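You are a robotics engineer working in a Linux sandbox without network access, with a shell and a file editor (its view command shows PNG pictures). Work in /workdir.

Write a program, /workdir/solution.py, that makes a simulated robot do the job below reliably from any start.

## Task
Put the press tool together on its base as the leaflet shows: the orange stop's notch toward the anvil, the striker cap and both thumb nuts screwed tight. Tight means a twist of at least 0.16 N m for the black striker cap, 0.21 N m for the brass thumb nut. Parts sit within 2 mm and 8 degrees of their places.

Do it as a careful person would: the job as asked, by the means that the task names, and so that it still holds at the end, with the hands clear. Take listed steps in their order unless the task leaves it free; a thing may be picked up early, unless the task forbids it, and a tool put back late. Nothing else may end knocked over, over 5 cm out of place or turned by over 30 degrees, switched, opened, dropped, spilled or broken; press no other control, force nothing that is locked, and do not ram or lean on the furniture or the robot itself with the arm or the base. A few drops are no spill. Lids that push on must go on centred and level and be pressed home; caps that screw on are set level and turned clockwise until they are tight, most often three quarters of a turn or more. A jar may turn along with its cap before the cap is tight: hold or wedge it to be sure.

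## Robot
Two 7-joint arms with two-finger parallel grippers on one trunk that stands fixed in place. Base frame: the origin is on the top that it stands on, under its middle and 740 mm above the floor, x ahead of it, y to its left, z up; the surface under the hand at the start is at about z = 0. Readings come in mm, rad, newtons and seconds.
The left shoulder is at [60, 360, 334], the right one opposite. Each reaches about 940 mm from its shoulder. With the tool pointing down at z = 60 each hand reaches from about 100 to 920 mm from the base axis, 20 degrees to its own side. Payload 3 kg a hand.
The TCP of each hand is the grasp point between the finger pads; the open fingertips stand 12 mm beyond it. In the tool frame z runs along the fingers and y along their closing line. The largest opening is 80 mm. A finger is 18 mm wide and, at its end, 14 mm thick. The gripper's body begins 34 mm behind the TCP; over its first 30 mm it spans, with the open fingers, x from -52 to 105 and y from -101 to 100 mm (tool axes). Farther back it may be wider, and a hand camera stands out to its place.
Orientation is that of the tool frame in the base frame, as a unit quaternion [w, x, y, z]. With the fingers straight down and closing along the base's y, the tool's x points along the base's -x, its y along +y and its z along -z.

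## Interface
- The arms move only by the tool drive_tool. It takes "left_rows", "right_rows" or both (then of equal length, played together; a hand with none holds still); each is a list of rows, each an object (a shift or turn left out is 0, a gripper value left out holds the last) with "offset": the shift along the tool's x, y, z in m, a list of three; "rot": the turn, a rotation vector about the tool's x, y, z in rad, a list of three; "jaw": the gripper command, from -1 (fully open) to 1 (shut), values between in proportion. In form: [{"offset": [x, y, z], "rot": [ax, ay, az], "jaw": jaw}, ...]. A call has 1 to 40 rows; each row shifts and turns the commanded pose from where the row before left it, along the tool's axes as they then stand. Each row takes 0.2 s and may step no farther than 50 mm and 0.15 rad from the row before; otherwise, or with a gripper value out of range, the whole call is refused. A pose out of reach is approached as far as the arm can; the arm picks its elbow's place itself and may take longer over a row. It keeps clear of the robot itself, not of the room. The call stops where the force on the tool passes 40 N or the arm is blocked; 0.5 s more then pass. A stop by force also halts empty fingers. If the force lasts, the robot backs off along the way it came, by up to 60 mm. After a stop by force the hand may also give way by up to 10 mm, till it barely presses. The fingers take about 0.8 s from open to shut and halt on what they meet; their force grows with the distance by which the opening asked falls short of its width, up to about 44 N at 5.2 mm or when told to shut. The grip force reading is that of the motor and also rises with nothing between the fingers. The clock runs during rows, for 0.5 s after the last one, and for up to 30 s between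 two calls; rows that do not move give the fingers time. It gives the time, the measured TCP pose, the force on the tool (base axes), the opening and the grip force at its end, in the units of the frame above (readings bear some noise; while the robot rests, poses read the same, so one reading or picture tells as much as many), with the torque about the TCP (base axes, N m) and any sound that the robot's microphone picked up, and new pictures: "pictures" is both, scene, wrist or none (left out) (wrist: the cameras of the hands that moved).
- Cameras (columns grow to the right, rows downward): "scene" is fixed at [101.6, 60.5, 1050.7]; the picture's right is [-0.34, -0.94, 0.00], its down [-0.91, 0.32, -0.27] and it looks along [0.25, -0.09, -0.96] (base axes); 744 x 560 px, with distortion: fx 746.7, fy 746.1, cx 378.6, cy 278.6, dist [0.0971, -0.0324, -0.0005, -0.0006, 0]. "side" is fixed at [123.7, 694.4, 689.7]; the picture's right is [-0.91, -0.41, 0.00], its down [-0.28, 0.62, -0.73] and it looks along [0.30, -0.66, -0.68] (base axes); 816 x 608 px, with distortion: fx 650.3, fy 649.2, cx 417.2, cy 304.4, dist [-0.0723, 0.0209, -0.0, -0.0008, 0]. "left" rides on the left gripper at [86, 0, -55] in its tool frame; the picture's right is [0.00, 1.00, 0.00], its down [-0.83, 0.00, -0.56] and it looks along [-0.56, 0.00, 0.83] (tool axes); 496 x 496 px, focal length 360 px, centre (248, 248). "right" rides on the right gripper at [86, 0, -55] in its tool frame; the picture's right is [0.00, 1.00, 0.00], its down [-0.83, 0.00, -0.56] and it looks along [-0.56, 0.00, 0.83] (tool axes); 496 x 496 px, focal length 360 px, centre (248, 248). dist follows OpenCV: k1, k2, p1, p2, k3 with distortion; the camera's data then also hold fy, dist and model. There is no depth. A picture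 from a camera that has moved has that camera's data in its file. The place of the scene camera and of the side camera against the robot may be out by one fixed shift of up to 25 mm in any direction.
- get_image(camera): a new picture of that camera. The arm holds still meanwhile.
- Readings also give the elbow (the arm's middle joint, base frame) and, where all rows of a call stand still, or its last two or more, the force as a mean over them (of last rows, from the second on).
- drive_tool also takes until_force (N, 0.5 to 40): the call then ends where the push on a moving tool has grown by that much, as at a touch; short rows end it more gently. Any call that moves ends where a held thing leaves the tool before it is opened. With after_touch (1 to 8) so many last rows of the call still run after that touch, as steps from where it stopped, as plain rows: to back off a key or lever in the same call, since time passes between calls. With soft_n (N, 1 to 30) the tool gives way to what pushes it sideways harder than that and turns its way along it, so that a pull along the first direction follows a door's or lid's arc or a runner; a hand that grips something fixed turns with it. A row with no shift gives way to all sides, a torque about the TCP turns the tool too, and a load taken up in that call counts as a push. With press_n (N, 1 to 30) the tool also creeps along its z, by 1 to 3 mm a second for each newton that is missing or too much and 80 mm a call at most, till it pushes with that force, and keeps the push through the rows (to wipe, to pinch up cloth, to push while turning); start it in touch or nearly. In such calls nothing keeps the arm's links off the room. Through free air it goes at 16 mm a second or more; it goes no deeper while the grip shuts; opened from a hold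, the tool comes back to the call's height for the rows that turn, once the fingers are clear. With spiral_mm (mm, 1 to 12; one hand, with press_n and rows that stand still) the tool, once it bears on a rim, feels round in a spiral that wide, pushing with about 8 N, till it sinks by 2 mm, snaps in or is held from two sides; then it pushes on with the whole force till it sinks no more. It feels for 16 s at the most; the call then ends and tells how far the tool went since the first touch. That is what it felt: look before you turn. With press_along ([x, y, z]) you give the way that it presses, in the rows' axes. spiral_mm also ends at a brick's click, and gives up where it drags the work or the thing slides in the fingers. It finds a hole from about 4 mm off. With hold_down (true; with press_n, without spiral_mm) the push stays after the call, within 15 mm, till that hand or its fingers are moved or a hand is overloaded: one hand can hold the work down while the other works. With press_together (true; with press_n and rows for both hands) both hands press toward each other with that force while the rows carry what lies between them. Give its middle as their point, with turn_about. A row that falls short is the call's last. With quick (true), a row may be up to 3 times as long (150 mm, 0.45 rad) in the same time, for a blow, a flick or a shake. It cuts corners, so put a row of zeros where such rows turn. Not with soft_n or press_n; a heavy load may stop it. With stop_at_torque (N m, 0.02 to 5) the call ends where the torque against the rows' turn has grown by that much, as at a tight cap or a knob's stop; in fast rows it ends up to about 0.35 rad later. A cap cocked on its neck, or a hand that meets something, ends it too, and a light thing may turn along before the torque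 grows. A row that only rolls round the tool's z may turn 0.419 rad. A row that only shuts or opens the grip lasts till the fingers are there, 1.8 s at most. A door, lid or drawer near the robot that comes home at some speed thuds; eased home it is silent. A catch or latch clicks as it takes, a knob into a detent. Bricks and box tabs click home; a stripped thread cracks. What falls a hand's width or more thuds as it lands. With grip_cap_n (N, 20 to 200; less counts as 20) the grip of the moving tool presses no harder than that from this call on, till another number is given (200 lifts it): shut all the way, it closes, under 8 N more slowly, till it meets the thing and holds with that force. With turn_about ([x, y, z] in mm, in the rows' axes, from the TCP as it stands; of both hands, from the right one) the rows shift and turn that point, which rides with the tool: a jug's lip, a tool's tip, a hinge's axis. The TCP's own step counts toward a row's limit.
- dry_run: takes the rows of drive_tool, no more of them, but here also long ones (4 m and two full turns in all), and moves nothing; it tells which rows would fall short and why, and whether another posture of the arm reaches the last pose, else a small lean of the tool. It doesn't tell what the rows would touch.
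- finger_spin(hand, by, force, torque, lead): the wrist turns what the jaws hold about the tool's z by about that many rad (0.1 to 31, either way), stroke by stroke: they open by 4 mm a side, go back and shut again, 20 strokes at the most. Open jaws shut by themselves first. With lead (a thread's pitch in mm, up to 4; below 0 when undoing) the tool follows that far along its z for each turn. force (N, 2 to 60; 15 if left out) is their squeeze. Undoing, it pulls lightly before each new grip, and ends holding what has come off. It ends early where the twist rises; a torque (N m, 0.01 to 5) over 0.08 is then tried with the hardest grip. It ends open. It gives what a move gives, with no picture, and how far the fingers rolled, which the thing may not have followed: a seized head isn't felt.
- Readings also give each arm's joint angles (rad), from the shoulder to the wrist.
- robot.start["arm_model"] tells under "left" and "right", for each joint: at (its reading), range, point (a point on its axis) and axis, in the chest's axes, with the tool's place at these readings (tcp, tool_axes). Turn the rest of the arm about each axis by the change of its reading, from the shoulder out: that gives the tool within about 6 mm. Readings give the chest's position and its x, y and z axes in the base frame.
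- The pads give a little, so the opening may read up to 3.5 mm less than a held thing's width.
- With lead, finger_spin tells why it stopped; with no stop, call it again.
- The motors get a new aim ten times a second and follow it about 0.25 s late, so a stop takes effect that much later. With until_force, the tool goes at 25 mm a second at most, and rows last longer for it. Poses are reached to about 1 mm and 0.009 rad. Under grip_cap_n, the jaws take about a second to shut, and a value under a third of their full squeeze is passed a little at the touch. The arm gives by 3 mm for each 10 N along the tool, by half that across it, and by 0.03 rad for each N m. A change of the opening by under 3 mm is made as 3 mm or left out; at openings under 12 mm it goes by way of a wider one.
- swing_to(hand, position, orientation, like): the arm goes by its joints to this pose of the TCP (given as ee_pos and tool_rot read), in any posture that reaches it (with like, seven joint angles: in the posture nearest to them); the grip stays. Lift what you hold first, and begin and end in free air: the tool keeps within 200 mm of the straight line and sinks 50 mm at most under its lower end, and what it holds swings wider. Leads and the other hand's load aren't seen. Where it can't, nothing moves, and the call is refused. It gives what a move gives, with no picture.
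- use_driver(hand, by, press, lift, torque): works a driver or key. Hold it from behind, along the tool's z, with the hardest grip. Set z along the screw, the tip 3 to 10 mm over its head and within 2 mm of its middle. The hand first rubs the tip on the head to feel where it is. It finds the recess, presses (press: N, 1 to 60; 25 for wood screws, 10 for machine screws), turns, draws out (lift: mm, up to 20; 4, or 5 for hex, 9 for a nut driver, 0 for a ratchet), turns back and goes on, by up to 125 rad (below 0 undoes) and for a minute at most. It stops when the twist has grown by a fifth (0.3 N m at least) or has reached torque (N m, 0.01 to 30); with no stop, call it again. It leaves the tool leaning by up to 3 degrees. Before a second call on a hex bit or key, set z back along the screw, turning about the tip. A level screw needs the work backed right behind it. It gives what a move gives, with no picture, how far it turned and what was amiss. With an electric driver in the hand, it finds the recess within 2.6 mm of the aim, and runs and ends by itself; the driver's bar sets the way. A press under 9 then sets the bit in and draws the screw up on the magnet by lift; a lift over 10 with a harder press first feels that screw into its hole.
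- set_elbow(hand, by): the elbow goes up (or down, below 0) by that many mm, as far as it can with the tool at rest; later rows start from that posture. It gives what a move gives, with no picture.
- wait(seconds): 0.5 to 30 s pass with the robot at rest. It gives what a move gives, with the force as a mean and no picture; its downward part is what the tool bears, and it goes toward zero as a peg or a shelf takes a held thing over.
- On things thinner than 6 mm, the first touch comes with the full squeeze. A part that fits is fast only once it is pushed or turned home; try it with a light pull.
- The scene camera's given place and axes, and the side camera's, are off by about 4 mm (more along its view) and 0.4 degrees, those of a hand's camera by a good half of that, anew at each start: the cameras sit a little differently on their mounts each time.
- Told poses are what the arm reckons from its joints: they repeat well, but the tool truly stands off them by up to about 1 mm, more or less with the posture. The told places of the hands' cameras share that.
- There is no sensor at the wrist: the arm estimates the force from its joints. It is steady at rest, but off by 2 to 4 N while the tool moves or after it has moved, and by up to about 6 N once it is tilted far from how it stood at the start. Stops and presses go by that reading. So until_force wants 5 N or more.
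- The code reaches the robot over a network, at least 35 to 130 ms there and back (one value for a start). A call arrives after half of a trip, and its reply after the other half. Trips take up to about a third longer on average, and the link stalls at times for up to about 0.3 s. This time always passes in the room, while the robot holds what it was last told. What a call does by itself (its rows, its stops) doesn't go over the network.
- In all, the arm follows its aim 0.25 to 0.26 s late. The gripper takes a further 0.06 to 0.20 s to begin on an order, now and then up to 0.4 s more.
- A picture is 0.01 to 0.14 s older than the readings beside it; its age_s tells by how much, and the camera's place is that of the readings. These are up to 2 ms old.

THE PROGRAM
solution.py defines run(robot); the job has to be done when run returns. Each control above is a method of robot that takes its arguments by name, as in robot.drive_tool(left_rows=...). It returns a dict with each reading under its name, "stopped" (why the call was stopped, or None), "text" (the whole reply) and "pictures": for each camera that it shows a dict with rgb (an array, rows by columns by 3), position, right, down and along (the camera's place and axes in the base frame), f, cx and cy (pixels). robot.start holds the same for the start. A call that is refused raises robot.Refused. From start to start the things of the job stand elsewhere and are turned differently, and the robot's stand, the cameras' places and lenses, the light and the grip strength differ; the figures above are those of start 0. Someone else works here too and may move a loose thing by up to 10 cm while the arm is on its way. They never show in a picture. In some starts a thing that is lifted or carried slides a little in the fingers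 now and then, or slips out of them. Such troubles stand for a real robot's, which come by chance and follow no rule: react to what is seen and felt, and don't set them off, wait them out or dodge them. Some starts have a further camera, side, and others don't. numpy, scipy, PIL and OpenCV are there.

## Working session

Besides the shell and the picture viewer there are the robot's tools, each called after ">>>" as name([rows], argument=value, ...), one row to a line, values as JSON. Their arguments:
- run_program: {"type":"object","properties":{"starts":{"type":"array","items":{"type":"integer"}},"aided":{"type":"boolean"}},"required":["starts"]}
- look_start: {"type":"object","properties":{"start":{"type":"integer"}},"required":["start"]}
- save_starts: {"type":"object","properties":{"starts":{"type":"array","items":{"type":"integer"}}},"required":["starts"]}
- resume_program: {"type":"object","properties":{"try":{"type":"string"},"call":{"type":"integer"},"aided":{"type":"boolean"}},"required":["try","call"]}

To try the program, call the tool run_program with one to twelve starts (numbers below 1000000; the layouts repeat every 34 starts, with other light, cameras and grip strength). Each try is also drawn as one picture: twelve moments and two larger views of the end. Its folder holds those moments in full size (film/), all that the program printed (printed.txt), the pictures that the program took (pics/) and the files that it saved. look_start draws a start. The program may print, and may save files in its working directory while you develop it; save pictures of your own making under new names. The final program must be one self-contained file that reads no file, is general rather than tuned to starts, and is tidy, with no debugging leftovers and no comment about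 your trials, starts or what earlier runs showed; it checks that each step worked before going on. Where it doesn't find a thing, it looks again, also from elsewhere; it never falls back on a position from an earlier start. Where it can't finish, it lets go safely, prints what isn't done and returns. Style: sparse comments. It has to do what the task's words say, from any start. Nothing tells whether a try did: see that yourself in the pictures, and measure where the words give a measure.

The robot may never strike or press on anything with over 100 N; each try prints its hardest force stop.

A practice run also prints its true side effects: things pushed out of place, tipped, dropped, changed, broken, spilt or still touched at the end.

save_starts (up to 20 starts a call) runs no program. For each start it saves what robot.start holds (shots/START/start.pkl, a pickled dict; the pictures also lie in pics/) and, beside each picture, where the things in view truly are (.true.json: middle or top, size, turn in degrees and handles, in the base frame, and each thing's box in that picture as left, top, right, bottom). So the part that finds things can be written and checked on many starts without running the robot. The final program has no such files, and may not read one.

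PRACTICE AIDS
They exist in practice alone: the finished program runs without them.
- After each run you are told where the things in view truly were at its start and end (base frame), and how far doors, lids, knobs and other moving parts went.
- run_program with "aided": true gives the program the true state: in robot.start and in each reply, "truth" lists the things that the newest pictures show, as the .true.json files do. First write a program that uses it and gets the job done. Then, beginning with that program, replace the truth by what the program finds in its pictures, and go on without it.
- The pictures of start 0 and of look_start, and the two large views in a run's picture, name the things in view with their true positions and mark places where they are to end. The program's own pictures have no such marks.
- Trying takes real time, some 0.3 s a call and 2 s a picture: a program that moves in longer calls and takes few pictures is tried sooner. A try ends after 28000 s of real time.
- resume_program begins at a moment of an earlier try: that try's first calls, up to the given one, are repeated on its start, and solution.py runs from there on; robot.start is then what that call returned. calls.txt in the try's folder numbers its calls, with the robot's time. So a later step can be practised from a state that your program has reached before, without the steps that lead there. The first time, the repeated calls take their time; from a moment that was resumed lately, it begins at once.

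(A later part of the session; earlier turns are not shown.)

```bash
cd /workdir; cat src/00_head.py src/10_shapes.py src/20_arm.py
```

```text
"""Puts the press tool together on its base, in the leaflet's order.

Lengths are in mm and angles in rad, in the robot's base frame unless a name says otherwise.
"""
import collections
import contextlib
import copy
import functools
import heapq
import itertools

import cv2
import numpy as np
from scipy import fft
from scipy.spatial.transform import Rotation

UP = np.array([0.0, 0.0, 1.0])
TOOL_DOWN = np.diag([-1.0, 1.0, -1.0])


class Trouble(Exception):
    """A step that did not work out."""


class Hopeless(Exception):
    """A step that is not worth another try."""


def vec(*values):
    return np.array(values, float)


def unit(v):
    return v / np.maximum(np.linalg.norm(v, axis=-1, keepdims=True), 1e-9)


def wrap(angle, period=2 * np.pi):
    return (angle + period / 2) % period - period / 2


def ramp(values, zero, one):
    return np.clip((values - zero) / (one - zero), 0, 1)


def axis_turn(angle, i, j):
    angle = np.asarray(angle, float)
    rot = np.zeros(angle.shape + (3, 3))
    rot[..., 3 - i - j, 3 - i - j] = 1
    rot[..., i, i] = rot[..., j, j] = np.cos(angle)
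    rot[..., j, i] = np.sin(angle)
    rot[..., i, j] = -rot[..., j, i]
    return rot


def rot_x(angle):
    return axis_turn(angle, 1, 2)


def rot_y(angle):
    return axis_turn(angle, 2, 0)


def rot_z(angle):
    return axis_turn(angle, 0, 1)


def from_rotvec(v):
    return Rotation.from_rotvec(v).as_matrix()


def to_rotvec(rot):
    return Rotation.from_matrix(rot).as_rotvec()


def apply(rot, v):
    return (rot @ np.asarray(v, float)[..., None])[..., 0]


class Pose:
    """A place and a turn; `a @ b` chains poses and `a(points)` carries points out of a's frame."""

    def __init__(self, pos=(0, 0, 0), rot=None):
        self.pos = np.array(pos, float)
        self.rot = np.eye(3) if rot is None else np.array(rot, float)

    def __matmul__(self, other):
        return Pose(self(other.pos), self.rot @ other.rot)

    def __call__(self, points):
        return np.asarray(points, float) @ self.rot.T + self.pos

    def inverse(self):
        return Pose(-self.rot.T @ self.pos, self.rot.T)

    def moved(self, shift):
        return Pose(self.pos + shift, self.rot)

    def toward(self, other, share):
        turn = from_rotvec(share * to_rotvec(self.rot.T @ other.rot))
        return Pose(self.pos + share * (other.pos - self.pos), self.rot @ turn)

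    def apart(self, other):
        """Distance and angle to another pose."""
        return np.linalg.norm(other.pos - self.pos), np.linalg.norm(to_rotvec(self.rot.T @ other.rot))

    @property
    def yaw(self):
        return np.arctan2(self.rot[1, 0], self.rot[0, 0])

    @property
    def tilt(self):
        return np.arccos(np.clip(self.rot[2, 2], -1, 1))


def flat_pose(x, y, z=0.0, yaw=0.0):
    return Pose((x, y, z), rot_z(yaw))


# ---------------------------------------------------------------- shapes

class Solid:
    """An upright prism whose outline is a rectangle with round corners, or a circle."""

    def __init__(self, half_x, half_y, corner, z0, z1, x=0.0, y=0.0, bevel=0.5):
        self.centre = vec(x, y, (z0 + z1) / 2)
        self.half = vec(half_x, half_y, (z1 - z0) / 2)
        self.corner, self.bevel, self.z0, self.z1 = corner, bevel, z0, z1
        self.round = corner == half_x == half_y

    def distance(self, points):
        d = np.abs(points - self.centre) - self.half
        dx, dy, dz = d[..., 0] + self.corner, d[..., 1] + self.corner, d[..., 2]
        side = np.hypot(np.maximum(dx, 0), np.maximum(dy, 0)) + np.minimum(np.maximum(dx, dy), 0) - self.corner
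        return np.hypot(np.maximum(side, 0), np.maximum(dz, 0)) + np.minimum(np.maximum(side, dz), 0)

    def hides(self, points, eye, grow):
        """Which points lie in or behind the solid, grown by a margin, as seen from the eye."""
        start, ray = points - self.centre, eye - points + 1e-9
        half = self.half + grow - (0 if self.round else 0.3 * self.corner * vec(1, 1, 0))
        a, b = (-half - start) / ray, (half - start) / ray
        enter = functools.reduce(np.maximum, np.minimum(a, b).T, 0)
        leave = functools.reduce(np.minimum, np.maximum(a, b).T, 1)
        hidden = enter < leave
        if self.round:
            nearest = -(start[:, :2] * ray[:, :2]).sum(1) / (ray[:, :2] ** 2).sum(1)
            at = start + np.clip(nearest, enter, np.maximum(enter, leave))[:, None] * ray
            hidden &= np.hypot(at[:, 0], at[:, 1]) < half[0]
        return hidden

    @functools.lru_cache(maxsize=256)
    def outline(self, step):
        """Points round the outline at z = 0, with their outward normals."""
        core = self.half[:2] - self.corner
        points, normals = [], []
        for k, signs in enumerate(((1, 1), (-1, 1), (-1, -1), (1, -1))):
            count = max(int(self.corner * np.pi / 2 / step + 0.5), 5 if self.round else 1)
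            angle = (k + (np.arange(count) + 0.5) / count) * np.pi / 2
            arc = np.c_[np.cos(angle), np.sin(angle)]
            count = int(2 * core[k % 2] / step)
            out = rot_z((k + 1) * np.pi / 2)[:2, 0]
            run = np.outer((np.arange(count) + 0.5) / max(count, 1) * 2 * core[k % 2], (-out[1], out[0]))
            points += [core * signs + self.corner * arc, core * signs + self.corner * out + run]
            normals += [arc, np.tile(out, (count, 1))]
        points, normals = np.concatenate(points) + self.centre[:2], np.concatenate(normals)
        return np.c_[points, np.zeros(len(points))], np.c_[normals, np.zeros(len(points))]

    def silhouette(self, eye, step):
        """Points and tangents of the outer contour as seen from the eye."""
        ring, out = self.outline(step)
        facing = ((eye - ring) * out).sum(1)
        points, tangents = [], []
        for z, up in ((self.z1, 1), (self.z0, -1)):
            height = (eye[2] - z) * up
            on = facing * height < 0
            normal = unit(abs(height) * out[on] + np.abs(facing[on, None]) * up * UP)
            points.append(ring[on] + z * UP + self.bevel * (normal - out[on] - up * UP))
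            tangents.append(np.cross(UP, out[on]))
        away = np.hypot(*(eye - self.centre)[:2])
        if self.round and away > self.corner:
            bearing = np.arctan2(*(eye - self.centre)[1::-1])
            view = max(away / np.linalg.norm(eye - self.centre), 0.2)
            heights = np.arange(self.z0 + 1.5, self.z1 - 1, step / view)
            for side in (1, -1):
                foot = self.centre * (1, 1, 0) + self.corner * rot_z(bearing + side * np.arccos(self.corner / away))[:, 0]
                points.append(foot + np.outer(heights, UP))
                tangents.append(np.tile(UP, (len(heights), 1)))
        return np.concatenate(points), np.concatenate(tangents)


def drum(radius, z0, z1, x=0.0, y=0.0, bevel=0.5):
    return Solid(radius, radius, radius, z0, z1, x, y, bevel)


def rim(solid, step=2.0):
    ring, out = solid.outline(step)
    return ring + solid.z1 * UP, np.cross(UP, out)


def circle(radius, z, x=0.0, y=0.0):
    return rim(drum(radius, z, z, x, y))


def stroke(*corners, step=2.0):
    points, tangents = [], []
    for a, b in zip(np.array(corners[:-1], float), np.array(corners[1:], float)):
        count = max(int(np.linalg.norm(b - a) / step), 2)
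        points.append(a + np.outer((np.arange(count) + 0.5) / count, b - a))
        tangents.append(np.tile(unit(b - a), (count, 1)))
    return np.concatenate(points), np.concatenate(tangents)


class Shape:
    """Solids, and marks on them such as the rims of holes. The origin is the middle of the foot."""

    def __init__(self, solids, marks=(), step=2.0, cut=None):
        self.solids, self.marks, self.step, self.cut = solids, marks, step, cut
        self.height = max((s.z1 for s in solids), default=0)
        self.radius = max((np.hypot(*s.centre[:2]) + np.hypot(*(s.half[:2] - s.corner)) + s.corner
                           for s in solids), default=0)
        self.round = all(s.round and not s.centre[:2].any() for s in solids)

    def distance(self, points):
        return np.min([s.distance(points) for s in self.solids], axis=0)

    def corners(self):
        return np.concatenate([s.outline(8.0)[0] + z * UP for s in self.solids for z in (s.z0, s.z1)])

    def hides(self, points, eye, grow):
        hidden = np.zeros(len(points), bool)
        for s in self.solids:
            hidden |= s.hides(points, eye, grow)
        return hidden

    def edges(self, eye):
        """Points and tangents of the edges that the eye sees."""
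        parts = [s.silhouette(eye, self.step) for s in self.solids] + list(self.marks)
        points, tangents = (np.concatenate(column) for column in zip(*parts))
        shown = ~self.hides(points, eye, -0.9)
        if self.cut:
            shown &= self.cut.distance(points) > 0
        return points[shown], tangents[shown]


POST_X, POST_TOP, BASE_TOP = 60.0, 122.0, 24.0
DOWEL_X, DOWEL_Y = 24.0, 36.0
BLOCK_HOLES, RACK_TOP = (-46.0, -6.0, 34.0), 14.0

SHAPES = {
    "base": Shape(
        [Solid(85, 52, 6.3, 0, BASE_TOP, bevel=1.2)]
        + [drum(r, z0, z1, s * POST_X) for s in (1, -1) for r, z0, z1 in ((8, BASE_TOP, 101), (4.9, 101, POST_TOP - 0.5))],
        [stroke((-25, -36, BASE_TOP), (25, -36, BASE_TOP), (0, -48, BASE_TOP), (-25, -36, BASE_TOP)),
         rim(Solid(84.6, 51.6, 6, 0, BASE_TOP - 0.4), 4.0), circle(16.5, BASE_TOP)]
        + [circle(5.4, BASE_TOP, s * DOWEL_X, DOWEL_Y) for s in (1, -1)], step=3.0, cut=Solid(90, 60, 0, -1, 10)),
    "anvil": Shape([drum(14.9, 0, 22, bevel=0.8)], [circle(9.5, 22)]),
    "dowel": Shape([drum(3.95, 0, 34, bevel=1.0)], [circle(3.6, 34)], step=1.2),
    "stop": Shape([Solid(35.9, 10.8, 0.5, 0, 12, bevel=0.2)],
                  [stroke((-11.5, -10.3, z), (0, -1.5, z), (11.5, -10.3, z)) for z in (0, 12)]
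                  + [circle(5.1, z, s * DOWEL_X, 2) for s in (1, -1) for z in (0, 12)], cut=Solid(12, 0.7, 0, -1, 13, y=-11.1)),
    "collar": Shape([drum(12.9, 0, 26, bevel=0.8)], [circle(9.1, z) for z in (0, 26)]),
    "stripper": Shape([Solid(78, 18, 7, 0, 8)], [circle(7.6, 8)] + [circle(9.5, 8, s * POST_X) for s in (1, -1)], step=3.0),
    "spring": Shape([drum(12.8, 0.6, 32, bevel=0.1)], [circle(8.6, z) for z in (0.6, 32)]),
    "plate": Shape([Solid(80, 22.9, 7.6, 0, 14), drum(13.8, 14, 20, bevel=1.2)],
                   [circle(11.3, 20)] + [circle(9.4, 14, s * POST_X) for s in (1, -1)], step=3.0),
    "punch": Shape([drum(5.9, 0, 52.5), drum(9.9, 52.5, 67)], [circle(9.6, 67)], step=1.5),
    "cap": Shape([drum(18.9, 0, 20, bevel=1.3), drum(9, 20, 32, bevel=1.0)], [circle(14.3, 0)]),
    "nut": Shape([drum(15.9, 5, 16), drum(9, 0, 5)], [circle(5.5, z) for z in (0, 16)]),
    "block": Shape([Solid(70, 23, 3.3, 0, 20)], [circle(6, 20, x) for x in BLOCK_HOLES], step=3.0),
    "rack": Shape([Solid(6, 105, 0.5, 0, 14, x=s * 30) for s in (1, -1)]
                  + [Solid(24, 6, 0.5, 0, 8, y=s * 90) for s in (1, -1)], step=4.0),
    "leaflet": Shape([Solid(210, 148.5, 0.5, -4, 0, y=148.5)], step=8.0),
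}
LEAFLET_LEAN = np.radians(62)

# The ways in which a part may lie: upright first, then as it may be left after slipping from the fingers.
ON_SIDE, ON_HEAD = rot_y(np.pi / 2), rot_y(np.pi)
FALLS = {"dowel": [ON_SIDE], "collar": [ON_SIDE], "spring": [ON_SIDE], "punch": [rot_y(np.pi / 2 - 0.076), ON_HEAD],
         "anvil": [ON_SIDE, ON_HEAD], "nut": [ON_SIDE, ON_HEAD], "cap": [ON_SIDE, rot_y(2.24), ON_HEAD],
         "stop": [ON_SIDE @ rot_z(np.pi / 2), ON_SIDE @ rot_z(-np.pi / 2)]}
LIES = {kind: [np.eye(3)] + FALLS.get(kind, []) for kind in SHAPES}


def resting(kind, rot):
    """The pose in which a part, turned so, touches the table with its middle over the origin."""
    shape = SHAPES[kind]
    return Pose(np.r_[-shape.height / 2 * rot[:2, 2], -(shape.corners @ rot[2]).min()], rot)


class Thing:
    """A shape somewhere in the room; `doubt` is the margin that the arms keep to it."""

    def __init__(self, kind, pose, doubt=2.0, shape=None):
        self.kind, self.pose, self.doubt = kind, pose, doubt
        self.shape = shape or SHAPES[kind]

    @property
    def middle(self):
        return self.pose(self.shape.height / 2 * UP)

    @property
    def lie(self):
        return int(np.argmax([rot[2] @ self.pose.rot[2] for rot in LIES[self.kind]]))

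    @property
    def slant(self):
        """How far it is tilted out of its lie."""
        return np.arccos(min(LIES[self.kind][self.lie][2] @ self.pose.rot[2], 1))

    def distance(self, points):
        return self.shape.distance(self.pose.inverse()(points)) - self.doubt

    def hides(self, points, eye, grow=1.0):
        inverse = self.pose.inverse()
        return self.shape.hides(inverse(points), inverse(eye), grow)


# ---------------------------------------------------------------- arm kinematics

UPPER_ARM = vec(82.5, 0, 316)
FOREARM = vec(-82.5, 0, 384)
WRIST_TO_TCP = vec(-88, 0, 207)

# Balls round the links: the joint whose frame carries each, its centre there and its radius.
SHOULDER_BALLS = [(0, 0, y, 0, 58) for y in (-72, -25, 25, 72)] + [(0, 0, -45, -75, 55), (1, 0, 45, 75, 55)]
UPPER_BALLS = ([(2, 0, 0, z, 57) for z in (120, 165, 210)] + [(2, 40, 35, 265, 55)]
               + [(3, 0, y, 0, 56) for y in (-55, 0, 55)] + [(3, -45, -30, 50, 55)])
FORE_BALLS = ([(3, -82.5, 0, z, 57) for z in (110, 160)] + [(4, 0, -35, -175, 52)]
              + [(4, 0, -80, z, 36) for z in (-140, -100, -60)])
WRIST_BALLS = ([(4, 0, y, 0, 50) for y in (-80, -40, 5)] + [(5, -45, 0, 0, 48)]
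               + [(5, -88, 0, z, 47) for z in (-35, 5, 45, 75)])
LINK_BALLS = np.array(SHOULDER_BALLS + UPPER_BALLS + FORE_BALLS + WRIST_BALLS, float)
FIRST_UPPER = len(SHOULDER_BALLS)
FIRST_FORE = FIRST_UPPER + len(UPPER_BALLS)
FIRST_WRIST = FIRST_FORE + len(FORE_BALLS)


class Arm:
    """Kinematics of one arm. Postures use the right arm's signs and may come in batches."""

    def __init__(self, model, chest):
        self.shoulder = np.add(chest, model["point"][0])
        side = np.sign(model["axis"][0][2])
        self.signs = vec(side, 1, side, 1, side, 1, side)
        self.low, self.high = np.sort(np.array(model["range"]) * self.signs[:, None], axis=1).T
        self.shunned = np.zeros((0, 7))

    def frames(self, q):
        """Places and turns of the seven joints; the last is the tool's."""
        rots = [rot_z(q[..., 0])]
        for i in range(1, 7):
            rots.append(rots[-1] @ (rot_y if i % 2 else rot_z)(q[..., i]))
        elbow = self.shoulder + rots[2] @ UPPER_ARM
        wrist = elbow + rots[3] @ FOREARM
        shoulder = np.broadcast_to(self.shoulder, elbow.shape)
        places = [shoulder, shoulder, shoulder, elbow, wrist, wrist, wrist + rots[5] @ WRIST_TO_TCP]
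        return np.stack(places, -2), np.stack(rots, -3)

    def tool(self, q):
        places, rots = self.frames(q)
        return Pose(places[6], rots[6])

    def balls(self, q):
        places, rots = self.frames(q)
        joint = LINK_BALLS[:, 0].astype(int)
        return places[..., joint, :] + apply(rots[..., joint, :, :], LINK_BALLS[:, 1:4])

    def slack(self, q):
        return np.minimum(q - self.low, self.high - q).min(-1)

    def folded(self, q):
        """From 0 to 1, how closely the forearm is folded in toward the shoulder."""
        return ramp(q[:, 3], 2.65, 2.8) * ramp(np.abs(q[:, 2]), 0.8, 1.2)

    def postures(self, pose, step=0.05):
        """All postures that reach a pose, sampled along the last joint."""
        q7 = np.tile(np.arange(self.low[6], self.high[6], step), 2)
        branch = np.repeat([1, -1], len(q7) // 2)
        rot6 = pose.rot @ rot_z(-q7)
        span = apply(rot6.transpose(0, 2, 1), pose.pos - self.shoulder) - WRIST_TO_TCP
        upper, fore = np.linalg.norm(UPPER_ARM), np.linalg.norm(FOREARM)
        straight = np.arctan2(UPPER_ARM[0], UPPER_ARM[2]) - np.arctan2(FOREARM[0], FOREARM[2])
        with np.errstate(invalid="ignore"):
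            q4 = straight + np.arccos(((span ** 2).sum(1) - upper ** 2 - fore ** 2) / (2 * upper * fore))
            span4 = rot_y(-q4) @ UPPER_ARM + FOREARM
            q6 = branch * np.arccos(span4[:, 2] / np.hypot(span[:, 0], span[:, 2]))
        q6 = wrap(q6 - np.arctan2(span[:, 0], span[:, 2]))
        span5 = apply(rot_y(q6), span)
        q5 = wrap(np.arctan2(span4[:, 1], span4[:, 0]) - np.arctan2(span5[:, 1], span5[:, 0]))
        rot3 = rot6 @ rot_y(-q6) @ rot_z(-q5) @ rot_y(-q4)
        found = []
        for s in (1, -1):
            q1 = np.arctan2(s * rot3[:, 1, 2], s * rot3[:, 0, 2])
            q2 = s * np.arccos(np.clip(rot3[:, 2, 2], -1, 1))
            q3 = np.arctan2(s * rot3[:, 2, 1], -s * rot3[:, 2, 0])
            found.append(np.stack([q1, q2, q3, q4, q5, q6, q7], 1))
        found = np.concatenate(found)
        found = found[np.isfinite(found).all(1)]
        return found[self.slack(found) > 0]

    def follow(self, q, pose):
        """The postures nearest to q that reach a nearby pose, and which of them do."""
        for _ in range(5):
            places, rots = self.frames(q)
            miss = np.c_[(pose.pos - places[:, 6]) / 300, to_rotvec(pose.rot @ rots[:, 6].transpose(0, 2, 1))]
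            if np.abs(miss).max() < 2e-3:
                break
            axes = np.stack([rots[:, i, :, 1 if i % 2 else 2] for i in range(7)], 1)
            slopes = np.concatenate([np.cross(axes, places[:, 6:] - places) / 300, axes], -1)
            gram = slopes.transpose(0, 2, 1) @ slopes + 1e-4 * np.eye(6)
            q = q + np.clip((slopes @ np.linalg.solve(gram, miss[..., None]))[..., 0], -0.3, 0.3)
        return q, np.abs(miss).max(1) < 2e-3

    def hops(self, a, b):
        """Cuts the straight way between two postures into parts on which the tool moves and tilts evenly."""
        share = np.linspace(0, 1, 9)[:, None]
        places, rots = (values[:, 6] for values in self.frames(a + share * (b - a)))
        bulge, sway = (np.linalg.norm(v - v[0] - share * (v[-1] - v[0]), axis=1).max() for v in (places, rots[:, 2]))
        if bulge < 30 and sway < 0.14:
            return [b]
        return self.hops(a, (a + b) / 2) + self.hops((a + b) / 2, b)
```

```bash
cd /workdir; cat src/25_plan.py src/30_picture.py
```

```text
# ---------------------------------------------------------------- clearance and planning

def box_balls(x, y, z, radius, spacing):
    """Balls that line the faces of a box given by its three spans."""
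    axes = [np.linspace(lo + radius, hi - radius, max(int(np.ceil((hi - lo - 2 * radius) / spacing)), 1) + 1)
            for lo, hi in map(sorted, (x, y, z))]
    grid = np.stack(np.meshgrid(*axes), -1).reshape(-1, 3)
    grid = grid[((grid == grid.min(0)) | (grid == grid.max(0))).any(1)]
    return np.c_[grid, np.full(len(grid), radius)]


HAND_BODY = np.concatenate([
    box_balls((-21, 21), (-103, 103), (-52, -34), 7, 9),
    box_balls((-22, 22), (-103, 103), (-118, -44), 21, 14),
    box_balls((-32, 32), (-45, 45), (-125, -70), 24, 16),
    box_balls((-52, -28), (-16, 16), (-83, -44), 2, 8),
    box_balls((75, 111), (-16, 16), (-86, -49), 4, 8),
    [(x, 0, -95 + (x - 28) * 0.39, 8) for x in range(28, 85, 6)]])
HAND_CORE = np.array([(0, y, z, 24) for y in (-80, -40, 0, 40, 80) for z in (-55, -92)]
                     + [(93, 0, -67, 22), (55, 0, -84, 10), (-40, 0, -62, 22), (0, 0, -10, 24)], float)
HAND_MIDDLE, HAND_RADIUS = vec(0, 0, -50), 135.0
FAR = 40.0


@functools.lru_cache(maxsize=64)
def finger_balls(gap):
    return np.concatenate([box_balls((-half, half), (s * (gap / 2 + inner), s * (gap / 2 + outer)), z, 2, 6) for s in (1, -1)
                           for half, inner, outer, z in ((9, 0, 15, (-5, 12)), (10, 6, 21, (-14, -4)), (10.5, 10, 27, (-34, -13)))])


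def hand_balls(gap, load=None):
    """The hand in the tool's frame, with a held thing whose pose is given in that frame."""
    held = [np.c_[load.pose(load.shape.corners), np.zeros(len(load.shape.corners))]] if load else []
    return np.concatenate([HAND_BODY, finger_balls(gap)] + held)


def fixture(solids, pose, doubt):
    return Thing("fixture", pose, doubt, Shape(solids))


def arm_mount(shoulder, doubt):
    return fixture([drum(74, 0, 135), drum(62, 0, 270), Solid(75, 92, 25, 0, 15, x=-78), Solid(70, 70, 25, 0, 95, x=-75)],
                   flat_pose(*shoulder[:2]), doubt)


def both_mounts(doubt):
    return [arm_mount((60, y), doubt) for y in (360, -360)]


MAST = [fixture([drum(50, 0, 80), Solid(82, 27, 4, 96, 118, x=-8)], Pose(), 10.0),
        fixture([Solid(17, 17, 3, 0, 720)], Pose((0, 0, 116), rot_y(-0.2)), 14.0),
        fixture([Solid(60, 110, 10, 810, 920, x=-130)], Pose(), 14.0)]


class Room:
    """What is known of the table: its bounds and the things on it."""

    def __init__(self):
        self.right_wall, self.back_wall = -490.0, 690.0
        self.things = []

    def of(self, kind):
        return [t for t in self.things if t.kind == kind]

    def wall_gap(self, points):
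        return np.minimum(points[..., 1] - self.right_wall, self.back_wall - points[..., 0])

    def workable(self, points):
        """Which points of the top are far enough from its edges and from the robot for a hand to get there."""
        inside = (self.wall_gap(points) > 30) & (points[..., 0] > -20) & (points[..., 1] < 720)
        return inside & np.all([t.distance(points) > 0 for t in MAST[:1] + both_mounts(20.0)], axis=0)


def body_balls(arm, q):
    return np.r_[np.c_[arm.balls(q), LINK_BALLS[:, 4]], np.c_[arm.tool(q)(HAND_CORE[:, :3]), HAND_CORE[:, 3]]]


PARKED = [vec(turn, back, 0, bend, 0, wrist, 0) for back, bend, wrist in ((-0.35, 1.75, 1.5), (-0.45, 1.0, 1.9))
          for turn in (0, -0.7, 0.7, -1.4, 1.4)]


class Obstacles:
    """The solids of some things, each with an upright box round it for a quick first test."""

    def __init__(self, things):
        pairs = [(thing, solid) for thing in things for solid in thing.shape.solids]
        self.solids = [(thing.pose.inverse(), solid, thing.doubt) for thing, solid in pairs]
        self.centres = np.array([thing.pose(solid.centre) for thing, solid in pairs])
        self.halves = np.array([np.abs(thing.pose.rot) @ solid.half + thing.doubt + FAR for thing, solid in pairs])

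    def gap(self, points, radii):
        """The least distance of each batch of balls, or FAR."""
        flat, sizes = points.reshape(-1, 3), np.tile(radii, len(points))
        low, high = (np.ascontiguousarray(flat.T) + s * sizes for s in (-1, 1))
        first, last, gaps = self.centres - self.halves, self.centres + self.halves, np.full(len(flat), FAR)
        for k in np.flatnonzero(((first < high.max(1)) & (last > low.min(1))).all(1)):
            near = np.flatnonzero(((first[k, :, None] < high) & (last[k, :, None] > low)).all(0))
            if len(near):
                inverse, solid, doubt = self.solids[k]
                gaps[near] = np.minimum(gaps[near], solid.distance(inverse(flat[near])) - doubt - sizes[near])
        return gaps.reshape(len(points), -1).min(1)


class Planner:
    """Finds postures and ways for one arm. With no posture given, the other arm is taken to make way."""

    def __init__(self, arm, room, other_arm, other_q=None, skip=()):
        self.arm, self.room = arm, room
        self.mount = Obstacles([arm_mount(arm.shoulder, 25.0)])
        self.obstacles = Obstacles(MAST + [arm_mount(other_arm.shoulder, 29.0)] + [t for t in room.things if t not in skip])
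        self.other = body_balls(other_arm, PARKED[0])[:FIRST_UPPER + 3] if other_q is None else body_balls(other_arm, other_q)
        self.other[:FIRST_UPPER, 3] += 17

    def other_gap(self, points):
        squares = (points ** 2).sum(-1)[..., None] - 2 * points @ self.other[:, :3].T + (self.other[:, :3] ** 2).sum(1)
        return (np.sqrt(np.maximum(squares, 0)) - self.other[:, 3]).min(-1) - 24

    def hand_gap(self, places, rots, balls):
        """Clearance of the hand at a batch of tool poses; the table counts only when it is touched."""
        points, radii = places[:, None] + balls[:, :3] @ rots.transpose(0, 2, 1), balls[:, 3]
        over_table = (points[..., 2] - radii).min(1)
        gap = np.minimum(self.obstacles.gap(points, radii), self.mount.gap(points, radii))
        gap = np.minimum(gap, (self.room.wall_gap(points) - radii).min(1))
        near = self.other_gap(places + rots @ HAND_MIDDLE) < HAND_RADIUS + gap
        gap[near] = np.minimum(gap[near], (self.other_gap(points[near]) - radii).min(1))
        return np.where(over_table < -0.01, over_table, gap)

    def arm_gap(self, q):
        """Clearance of the links at a batch of postures, from the room and from the robot."""
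        centres, radii = self.arm.balls(q), LINK_BALLS[:, 4]
        moving, sizes = centres[:, FIRST_UPPER:], radii[FIRST_UPPER:]
        gap = (np.min([self.room.wall_gap(moving), moving[..., 2] - 30, self.other_gap(moving)], axis=0) - sizes).min(1)
        gap = np.min([gap, self.obstacles.gap(moving, sizes), self.mount.gap(centres[:, FIRST_FORE:], radii[FIRST_FORE:])], axis=0)
        places, rots = self.arm.frames(q)
        ends = np.concatenate([centres[:, FIRST_WRIST:], places[:, 6:] + HAND_CORE[:, :3] @ rots[:, 6].transpose(0, 2, 1)], 1)
        near = slice(0, FIRST_UPPER + 3)
        apart = np.linalg.norm(ends[:, :, None] - centres[:, None, near], axis=-1)
        own = apart - np.r_[radii[FIRST_WRIST:], HAND_CORE[:, 3]][:, None] - radii[near]
        return np.minimum(gap, (own - np.where(np.arange(near.stop) < FIRST_UPPER, 27, 10)).min((1, 2)))

    def gap(self, q, balls):
        places, rots = self.arm.frames(q)
        return np.minimum(self.arm_gap(q), self.hand_gap(places[:, 6], rots[:, 6], balls))

    def strain(self, q, gap=FAR):
        """How awkward postures are."""
        twisted = 0.35 * np.abs(q[:, 2]) + 0.45 * np.abs(q[:, 4]) + 0.15 * np.abs(q[:, 0])
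        stretched = 2 * np.maximum(1.0 - q[:, 3], 0)
        cramped = 8 * np.maximum(0.25 - self.arm.slack(q), 0) + 3 * np.maximum(-0.6 - q[:, 1], 0) + 0.04 * (FAR - gap)
        shunned = (np.abs(q[:, None] - self.arm.shunned)[..., :6].max(-1) < 0.4).sum(1)
        return twisted + stretched + cramped + 6 * self.arm.folded(q) + 4 * shunned

    def fit_postures(self, pose):
        q = self.arm.postures(pose, 0.03)
        return q[(self.arm.slack(q) > 0.05) & (q[:, 3] > 0.62)]

    def least_cost(self, pose, now):
        """About the least that it can cost to reach a pose."""
        q = self.fit_postures(pose)
        return (self.strain(q) + 0.08 * np.abs(q - now).sum(1)).min(initial=np.inf)

    def reach(self, poses, balls, now, limit):
        """The cost and the first posture of the best way to run through poses, or None if it is over the limit."""
        steps = [poses[0]]
        for a, b in zip(poses, poses[1:]):
            length, angle = a.apart(b)
            count = int(max(length / 35, angle / 0.3)) + 1
            steps += [a.toward(b, (i + 1) / count) for i in range(count)]
        hand = self.hand_gap(np.array([p.pos for p in steps]), np.array([p.rot for p in steps]), balls).min()
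        if hand < 0:
            return None
        tightness = 3 / (1.5 + hand)
        q = self.fit_postures(steps[-1])
        q = q[self.strain(q) + tightness < limit]
        cost = np.zeros(len(q))
        for pose in steps[::-1]:
            if not len(q):
                return None
            q, good = self.arm.follow(q, pose)
            gap = self.arm_gap(q)
            cost = np.maximum(cost, self.strain(q, gap))
            order = np.argsort(cost)
            order = order[(good & (gap > 0) & (self.arm.slack(q) > 0.05) & (cost + tightness < limit))[order]]
            keep = np.r_[order[:6], order[6::max(len(order) // 14, 1)]]
            q, cost = q[keep], cost[keep]
        cost = cost + 0.08 * np.abs(q - now).sum(1) + tightness
        return (cost.min(), q[cost.argmin()]) if (cost < limit).any() else None

    def swing_is_clear(self, a, b, balls, margins):
        """Whether the straight way between two postures is clear and keeps the tool near its chord."""
        share = np.linspace(0, 1, int(np.abs(b - a).max() / 0.05) + 3)
        q = a + share[:, None] * (b - a)
        places = self.arm.frames(q)[0][:, 6]
        chord = places[0] + share[:, None] * (places[-1] - places[0])
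        if np.linalg.norm(places - chord, axis=1).max() > 170 or places[:, 2].min() < places[[0, -1], 2].min() - 35:
            return False
        travel = np.abs(b - a).max() * share
        wanted = np.minimum(np.minimum(margins[0] - 2 + 12 * travel, margins[1] - 2 + 12 * travel[::-1]), 14)
        return all((self.gap(q[k::3], balls) > wanted[k::3]).all() for k in (1, 2, 0))

    def waypoints(self, start, goal, spread, rng):
        """Postures over both ends and strewn about the way between them, half of them tilted like the ends."""
        share = np.r_[0, 1, np.clip(rng.uniform(-0.1, 1.1, 60), 0, 1)][:, None]
        q = start + share * (goal - start)
        q[2:] += rng.normal(0, spread, (60, 7)) * (0.7, 0.5, 0.7, 0.5, 1.0, 0.6, 0.7)
        places, rots = (values[:, 6] for values in self.arm.frames(q))
        up = apply(rots, unit(rots[0, 2] + share * (rots[1, 2] - rots[0, 2])))
        places[2:, 2] = np.maximum(places[:2, 2].min(), 110) + spread * 200 * rng.random(60)
        places[:2, 2] += spread * 130
        tidy = self.arm.follow(q, Pose(places, from_rotvec(np.cross(up, UP)) @ rots))[0]
        q = np.r_[tidy[:2], rng.permutation(np.r_[tidy[2:32], q[32:]])]
        q = np.clip(q, self.arm.low + 0.07, self.arm.high - 0.07)
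        return q[(self.arm.frames(q)[0][:, 6, 2] > 70) & (self.arm.folded(q) < 0.5)]

    def route(self, start, goal, balls, rng):
        """Postures to swing through from start to goal, or None."""
        nodes, blocked = np.array([start, goal]), set()
        for spread in (0, 0.4, 0.25, 0.9, 1.6):
            if spread:
                extra = self.waypoints(start, goal, spread, rng)
                nodes = np.r_[nodes, extra[self.gap(extra, balls) > 10][:26]]
            margins = self.gap(nodes, balls)
            places, rots = (values[:, 6] for values in self.arm.frames(nodes))
            toll = 0.4 + np.maximum(places[:, 2] - max(places[:2, 2].max(), 150), 0) / 200
            toll += 2 * np.linalg.norm(rots[:, None, 2] - rots[:2, 2], axis=-1).min(1)
            length = np.linalg.norm(nodes[:, None] - nodes, axis=-1)
            queue, done, budget = [(length[0, 1], 0.0, (0,))], set(), len(blocked) + 200
            while queue and len(blocked) < budget:
                _, spent, path = heapq.heappop(queue)
                last, hop = path[-1], list(path[-2:])
                if last in done or path[-2:] in blocked:
                    continue
                if last and not self.swing_is_clear(*nodes[hop], balls, margins[hop]):
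                    blocked.add(path[-2:])
                    continue
                if last == 1:
                    return list(nodes[list(path[1:])])
                done.add(last)
                for n in set(range(len(nodes))) - done:
                    cost = spent + length[last, n] + toll[n] * (n != 1)
                    heapq.heappush(queue, (cost + 1.5 * length[n, 1], cost, path + (n,)))
        return None


# ---------------------------------------------------------------- pictures and edge fitting

def sample(image, pixels, outside=0):
    """Image values at pixel positions of any batch shape."""
    flat = pixels.reshape(-1, 2).astype(np.float32)
    count = len(flat)
    flat = np.resize(flat, (count // 1024 + 1, 1024, 2))
    values = cv2.remap(image, flat, None, cv2.INTER_LINEAR, borderValue=(outside,) * 4)
    return values.reshape((-1,) + image.shape[2:])[:count].reshape(pixels.shape[:-1] + image.shape[2:])


def told_place(data):
    return Pose(data["position"], Rotation.from_matrix(np.c_[data["right"], data["down"], data["along"]]).as_matrix())


class Picture:
    """A camera picture with its colours taken relative to the green table top."""

    def __init__(self, data, place, table=None):
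        self.place = place
        self.focal, self.centre = data["f"], vec(data["cx"], data["cy"]) - 0.5
        rgb = np.asarray(data["rgb"], np.float32)
        self.size = vec(*rgb.shape[1::-1])
        self.blockers = []
        coarse = np.dstack(np.meshgrid(*[np.arange(1.5, n, 4) for n in self.size]))
        self.floor = self.onto(coarse, 0.0)
        self.open = self.rays(coarse)[..., 2] < -0.15
        smooth = cv2.GaussianBlur(rgb, (0, 0), 1.0)
        self.table = self.table_colour(smooth, table)
        log = np.log((smooth + 8) / (self.table + 8))
        self.colours = cv2.merge([log[..., 0] - log[..., 1], log[..., 2] - log[..., 1], log[..., 1]])
        r, g, b = cv2.split(cv2.GaussianBlur(rgb, (0, 0), 0.8) / self.table)
        channels = cv2.merge([(r + g + b) / 3, 1.5 * (r - g), 1.5 * (b - g)])
        dx, dy = (cv2.Scharr(channels, -1, *order) / 32 for order in ((1, 0), (0, 1)))
        self.tensor = cv2.merge([(dx * dx).sum(2), (dx * dy).sum(2), (dy * dy).sum(2)])

    def table_colour(self, smooth, known):
        colours = smooth[2::4, 2::4][self.open & (self.floor[..., 0] > -60) & (self.floor[..., 0] < 700)]
        chroma = np.log((colours[:, [0, 2]] + 8) / (colours[:, 1:2] + 8))
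        if known is None:
            green = (chroma.mean(1) < -0.08) & (np.abs(chroma[:, 0] - chroma[:, 1]) < 0.25)
        else:
            green = np.linalg.norm(chroma - np.log((known[[0, 2]] + 8) / (known[1] + 8)), axis=1) < 0.06
        green &= colours[:, 1] > 50
        self.sees_table = green.sum() > 300
        if not self.sees_table:
            return vec(135, 148, 127).astype(np.float32) if known is None else known
        level = np.median(colours[green, 1])
        red, blue = (level + 8) * np.exp(np.median(chroma[green], 0)) - 8
        return vec(red, level, blue).astype(np.float32)

    def project(self, points):
        local = (points - self.place.pos) @ self.place.rot
        depth = local[..., 2:]
        plane = np.where(depth > 0.3 * np.linalg.norm(local, axis=-1, keepdims=True),
                         local[..., :2] / np.maximum(depth, 1e-3), 9.0)
        return plane * self.focal + self.centre

    def rays(self, pixels):
        plane = (np.asarray(pixels, float) - self.centre) / self.focal
        return np.concatenate([plane, np.ones_like(plane[..., :1])], -1) @ self.place.rot.T

    def onto(self, pixels, z):
        """Where the pixels' rays meet a level plane."""
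        rays = self.rays(pixels)
        return self.place.pos + rays * (z - self.place.pos[2]) / np.minimum(rays[..., 2:], -1e-3)

    def inside(self, pixels, margin=3):
        return ((pixels > margin) & (pixels < self.size - 1 - margin)).all(-1)

    def overlooks(self, point):
        """Whether a point is in the frame, not far away and seen from well above."""
        sight = self.place.pos - point
        return self.inside(self.project(point)) and np.linalg.norm(sight) < min(650, 3 * sight[2])

    def without(self, *things):
        """The same picture, leaving out of account whatever these things hide."""
        view = copy.copy(self)
        for thing in things:
            hidden = thing.hides(self.floor.reshape(-1, 3), self.place.pos).reshape(self.open.shape)
            if hidden.any():
                view.blockers, view.open = view.blockers + [thing], view.open & ~hidden
        return view

    def shows(self, points):
        """Which points lie in the frame and behind nothing."""
        shown = self.inside(self.project(points))
        for thing in self.blockers if shown.any() else ():
            shown &= ~thing.hides(points, self.place.pos)
        return shown

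    def mm_per_pixel(self, point):
        return max((point - self.place.pos) @ self.place.rot[:, 2], 1.0) / self.focal

    def edge_strength(self, pixels, normals):
        """Colour change across the given edge normals, less the change along them."""
        xx, xy, yy = np.moveaxis(sample(self.tensor, pixels), -1, 0)
        nx, ny = normals[..., 0], normals[..., 1]
        across = np.maximum(xx * nx * nx + 2 * xy * nx * ny + yy * ny * ny, 0)
        return np.sqrt(across) - np.sqrt(np.maximum(xx + yy - across, 0))

    def edges_of(self, shape, pose):
        """The visible edge points of a shape, their pixels and their normals in the picture."""
        points, tangents = shape.edges(pose.inverse()(self.place.pos))
        points, tangents = pose(points), tangents @ pose.rot.T
        shown = self.shows(points)
        points, tangents = points[shown], tangents[shown]
        pixels = self.project(points)
        along = unit(self.project(points + 0.1 * tangents) - pixels)
        return points, pixels, np.c_[along[:, 1], -along[:, 0]]

    def find_edges(self, pixels, normals, reach):
        """Offsets in pixels to the nearest strong edges along the normals, and a weight for each."""
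        steps = np.arange(-reach, reach + 0.01, 0.5)
        profile = self.edge_strength(pixels[:, None] + steps[:, None] * normals[:, None], normals[:, None])
        left, peak, right = profile[:, :-2], profile[:, 1:-1], profile[:, 2:]
        merit = np.where((peak >= left) & (peak > right), np.sqrt(np.clip(peak, 0, 0.25)), 0)
        merit = merit * np.exp(-0.5 * (steps[1:-1] / (0.6 * reach)) ** 2)
        best = np.arange(len(pixels)), merit.argmax(1)
        left, peak, right = left[best], peak[best], right[best]
        offset = steps[1:-1][best[1]] + 0.25 * (left - right) / np.minimum(left - 2 * peak + right, -1e-6)
        weight = np.clip((peak - 0.008) / 0.03, 0, 1) * (merit[best] > 0)
        return np.where(weight > 0, offset, 0), weight


def freedoms(shifts=(), turns=()):
    """Directions in which a fit may move a thing, each scaled by how far it is likely to go."""
    return np.array([np.r_[s, 0, 0, 0] for s in shifts] + [np.r_[0, 0, 0, t] for t in turns], float).T


def shows_yaw(shape, pose):
    return not shape.round or abs(pose.rot[2, 2]) < 0.7


def on_table(shape, pose, spread=20.0):
    return freedoms(spread * np.eye(3)[:2], [UP * spread / max(shape.radius, shape.height / 2)] * int(shows_yaw(shape, pose)))


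class Fit:
    """Moves a shape until its edges lie on edges of the pictures.

    `share` is the part of the visible edge points that found an edge, `count` their number
    and `error` the likely error along each freedom, as a part of its scale.
    """

    def __init__(self, shape, pose, pictures, free, reaches, pivot=None, anchor=None):
        pivot = shape.height / 2 * UP if pivot is None else pivot
        anchor = anchor or pose
        centre = anchor(pivot)
        state = np.linalg.pinv(free) @ np.r_[pose(pivot) - centre, to_rotvec(pose.rot @ anchor.rot.T)]
        for reach in np.repeat(reaches, 2):
            rows, offsets, weights = [], [], []
            for picture in pictures:
                points, pixels, normals = picture.edges_of(shape, pose)
                offset, weight = picture.find_edges(pixels, normals, reach)
                slope = np.stack([((picture.project(points + 0.1 * e) - pixels) * normals).sum(1) * 10 for e in np.eye(3)], 1)
                rows.append(np.c_[slope, np.cross(points - pose(pivot), slope)] @ free)
                offsets.append(offset)
                weights.append(weight)
            rows, offsets, weights = map(np.concatenate, (rows, offsets, weights))
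            step = np.zeros(len(state))
            for scale in reach * vec(0.5, 0.35, 0.25, 0.25):
                trust = weights / (1 + ((offsets - rows @ step) / scale) ** 2) ** 2 / (2 * scale) ** 2
                normal = rows.T @ (rows * trust[:, None]) + np.eye(len(state))
                step = np.linalg.solve(normal, rows.T @ (trust * offsets) - state)
            state += step
            change = free @ state
            rot = from_rotvec(change[3:]) @ anchor.rot
            pose = Pose(centre + change[:3] - rot @ pivot, rot)
        self.pose, self.count = pose, len(offsets)
        self.share = (np.minimum(2 * weights, 1) * (np.abs(offsets - rows @ step) < 1.1)).sum() / max(self.count, 1)
        self.error = np.sqrt(np.diag(np.linalg.inv(normal)))


def slide(shape, pose, pictures, shifts):
    """The pose after that shift, of those given, which lays the shape's edges best on the pictures' edges."""
    total = -1e-3 * np.linalg.norm(shifts, axis=1)
    for picture in pictures:
        points, _, normals = picture.edges_of(shape, pose)
        every = len(points) // 90 + 1
        points, normals = points[::every], normals[::every]
        strength = picture.edge_strength(picture.project(points + shifts[:, None]), normals)
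        total += np.tanh(strength / 0.04).sum(1)
    return pose.moved(shifts[total.argmax()])


def grid(radius, step, axes=np.eye(3)[:2]):
    line = np.arange(-int(radius / step), int(radius / step) + 1) * step
    cells = np.stack(np.meshgrid(*[line] * len(axes)), -1).reshape(-1, len(axes))
    return cells[np.linalg.norm(cells, axis=1) <= radius] @ np.asarray(axes)
```

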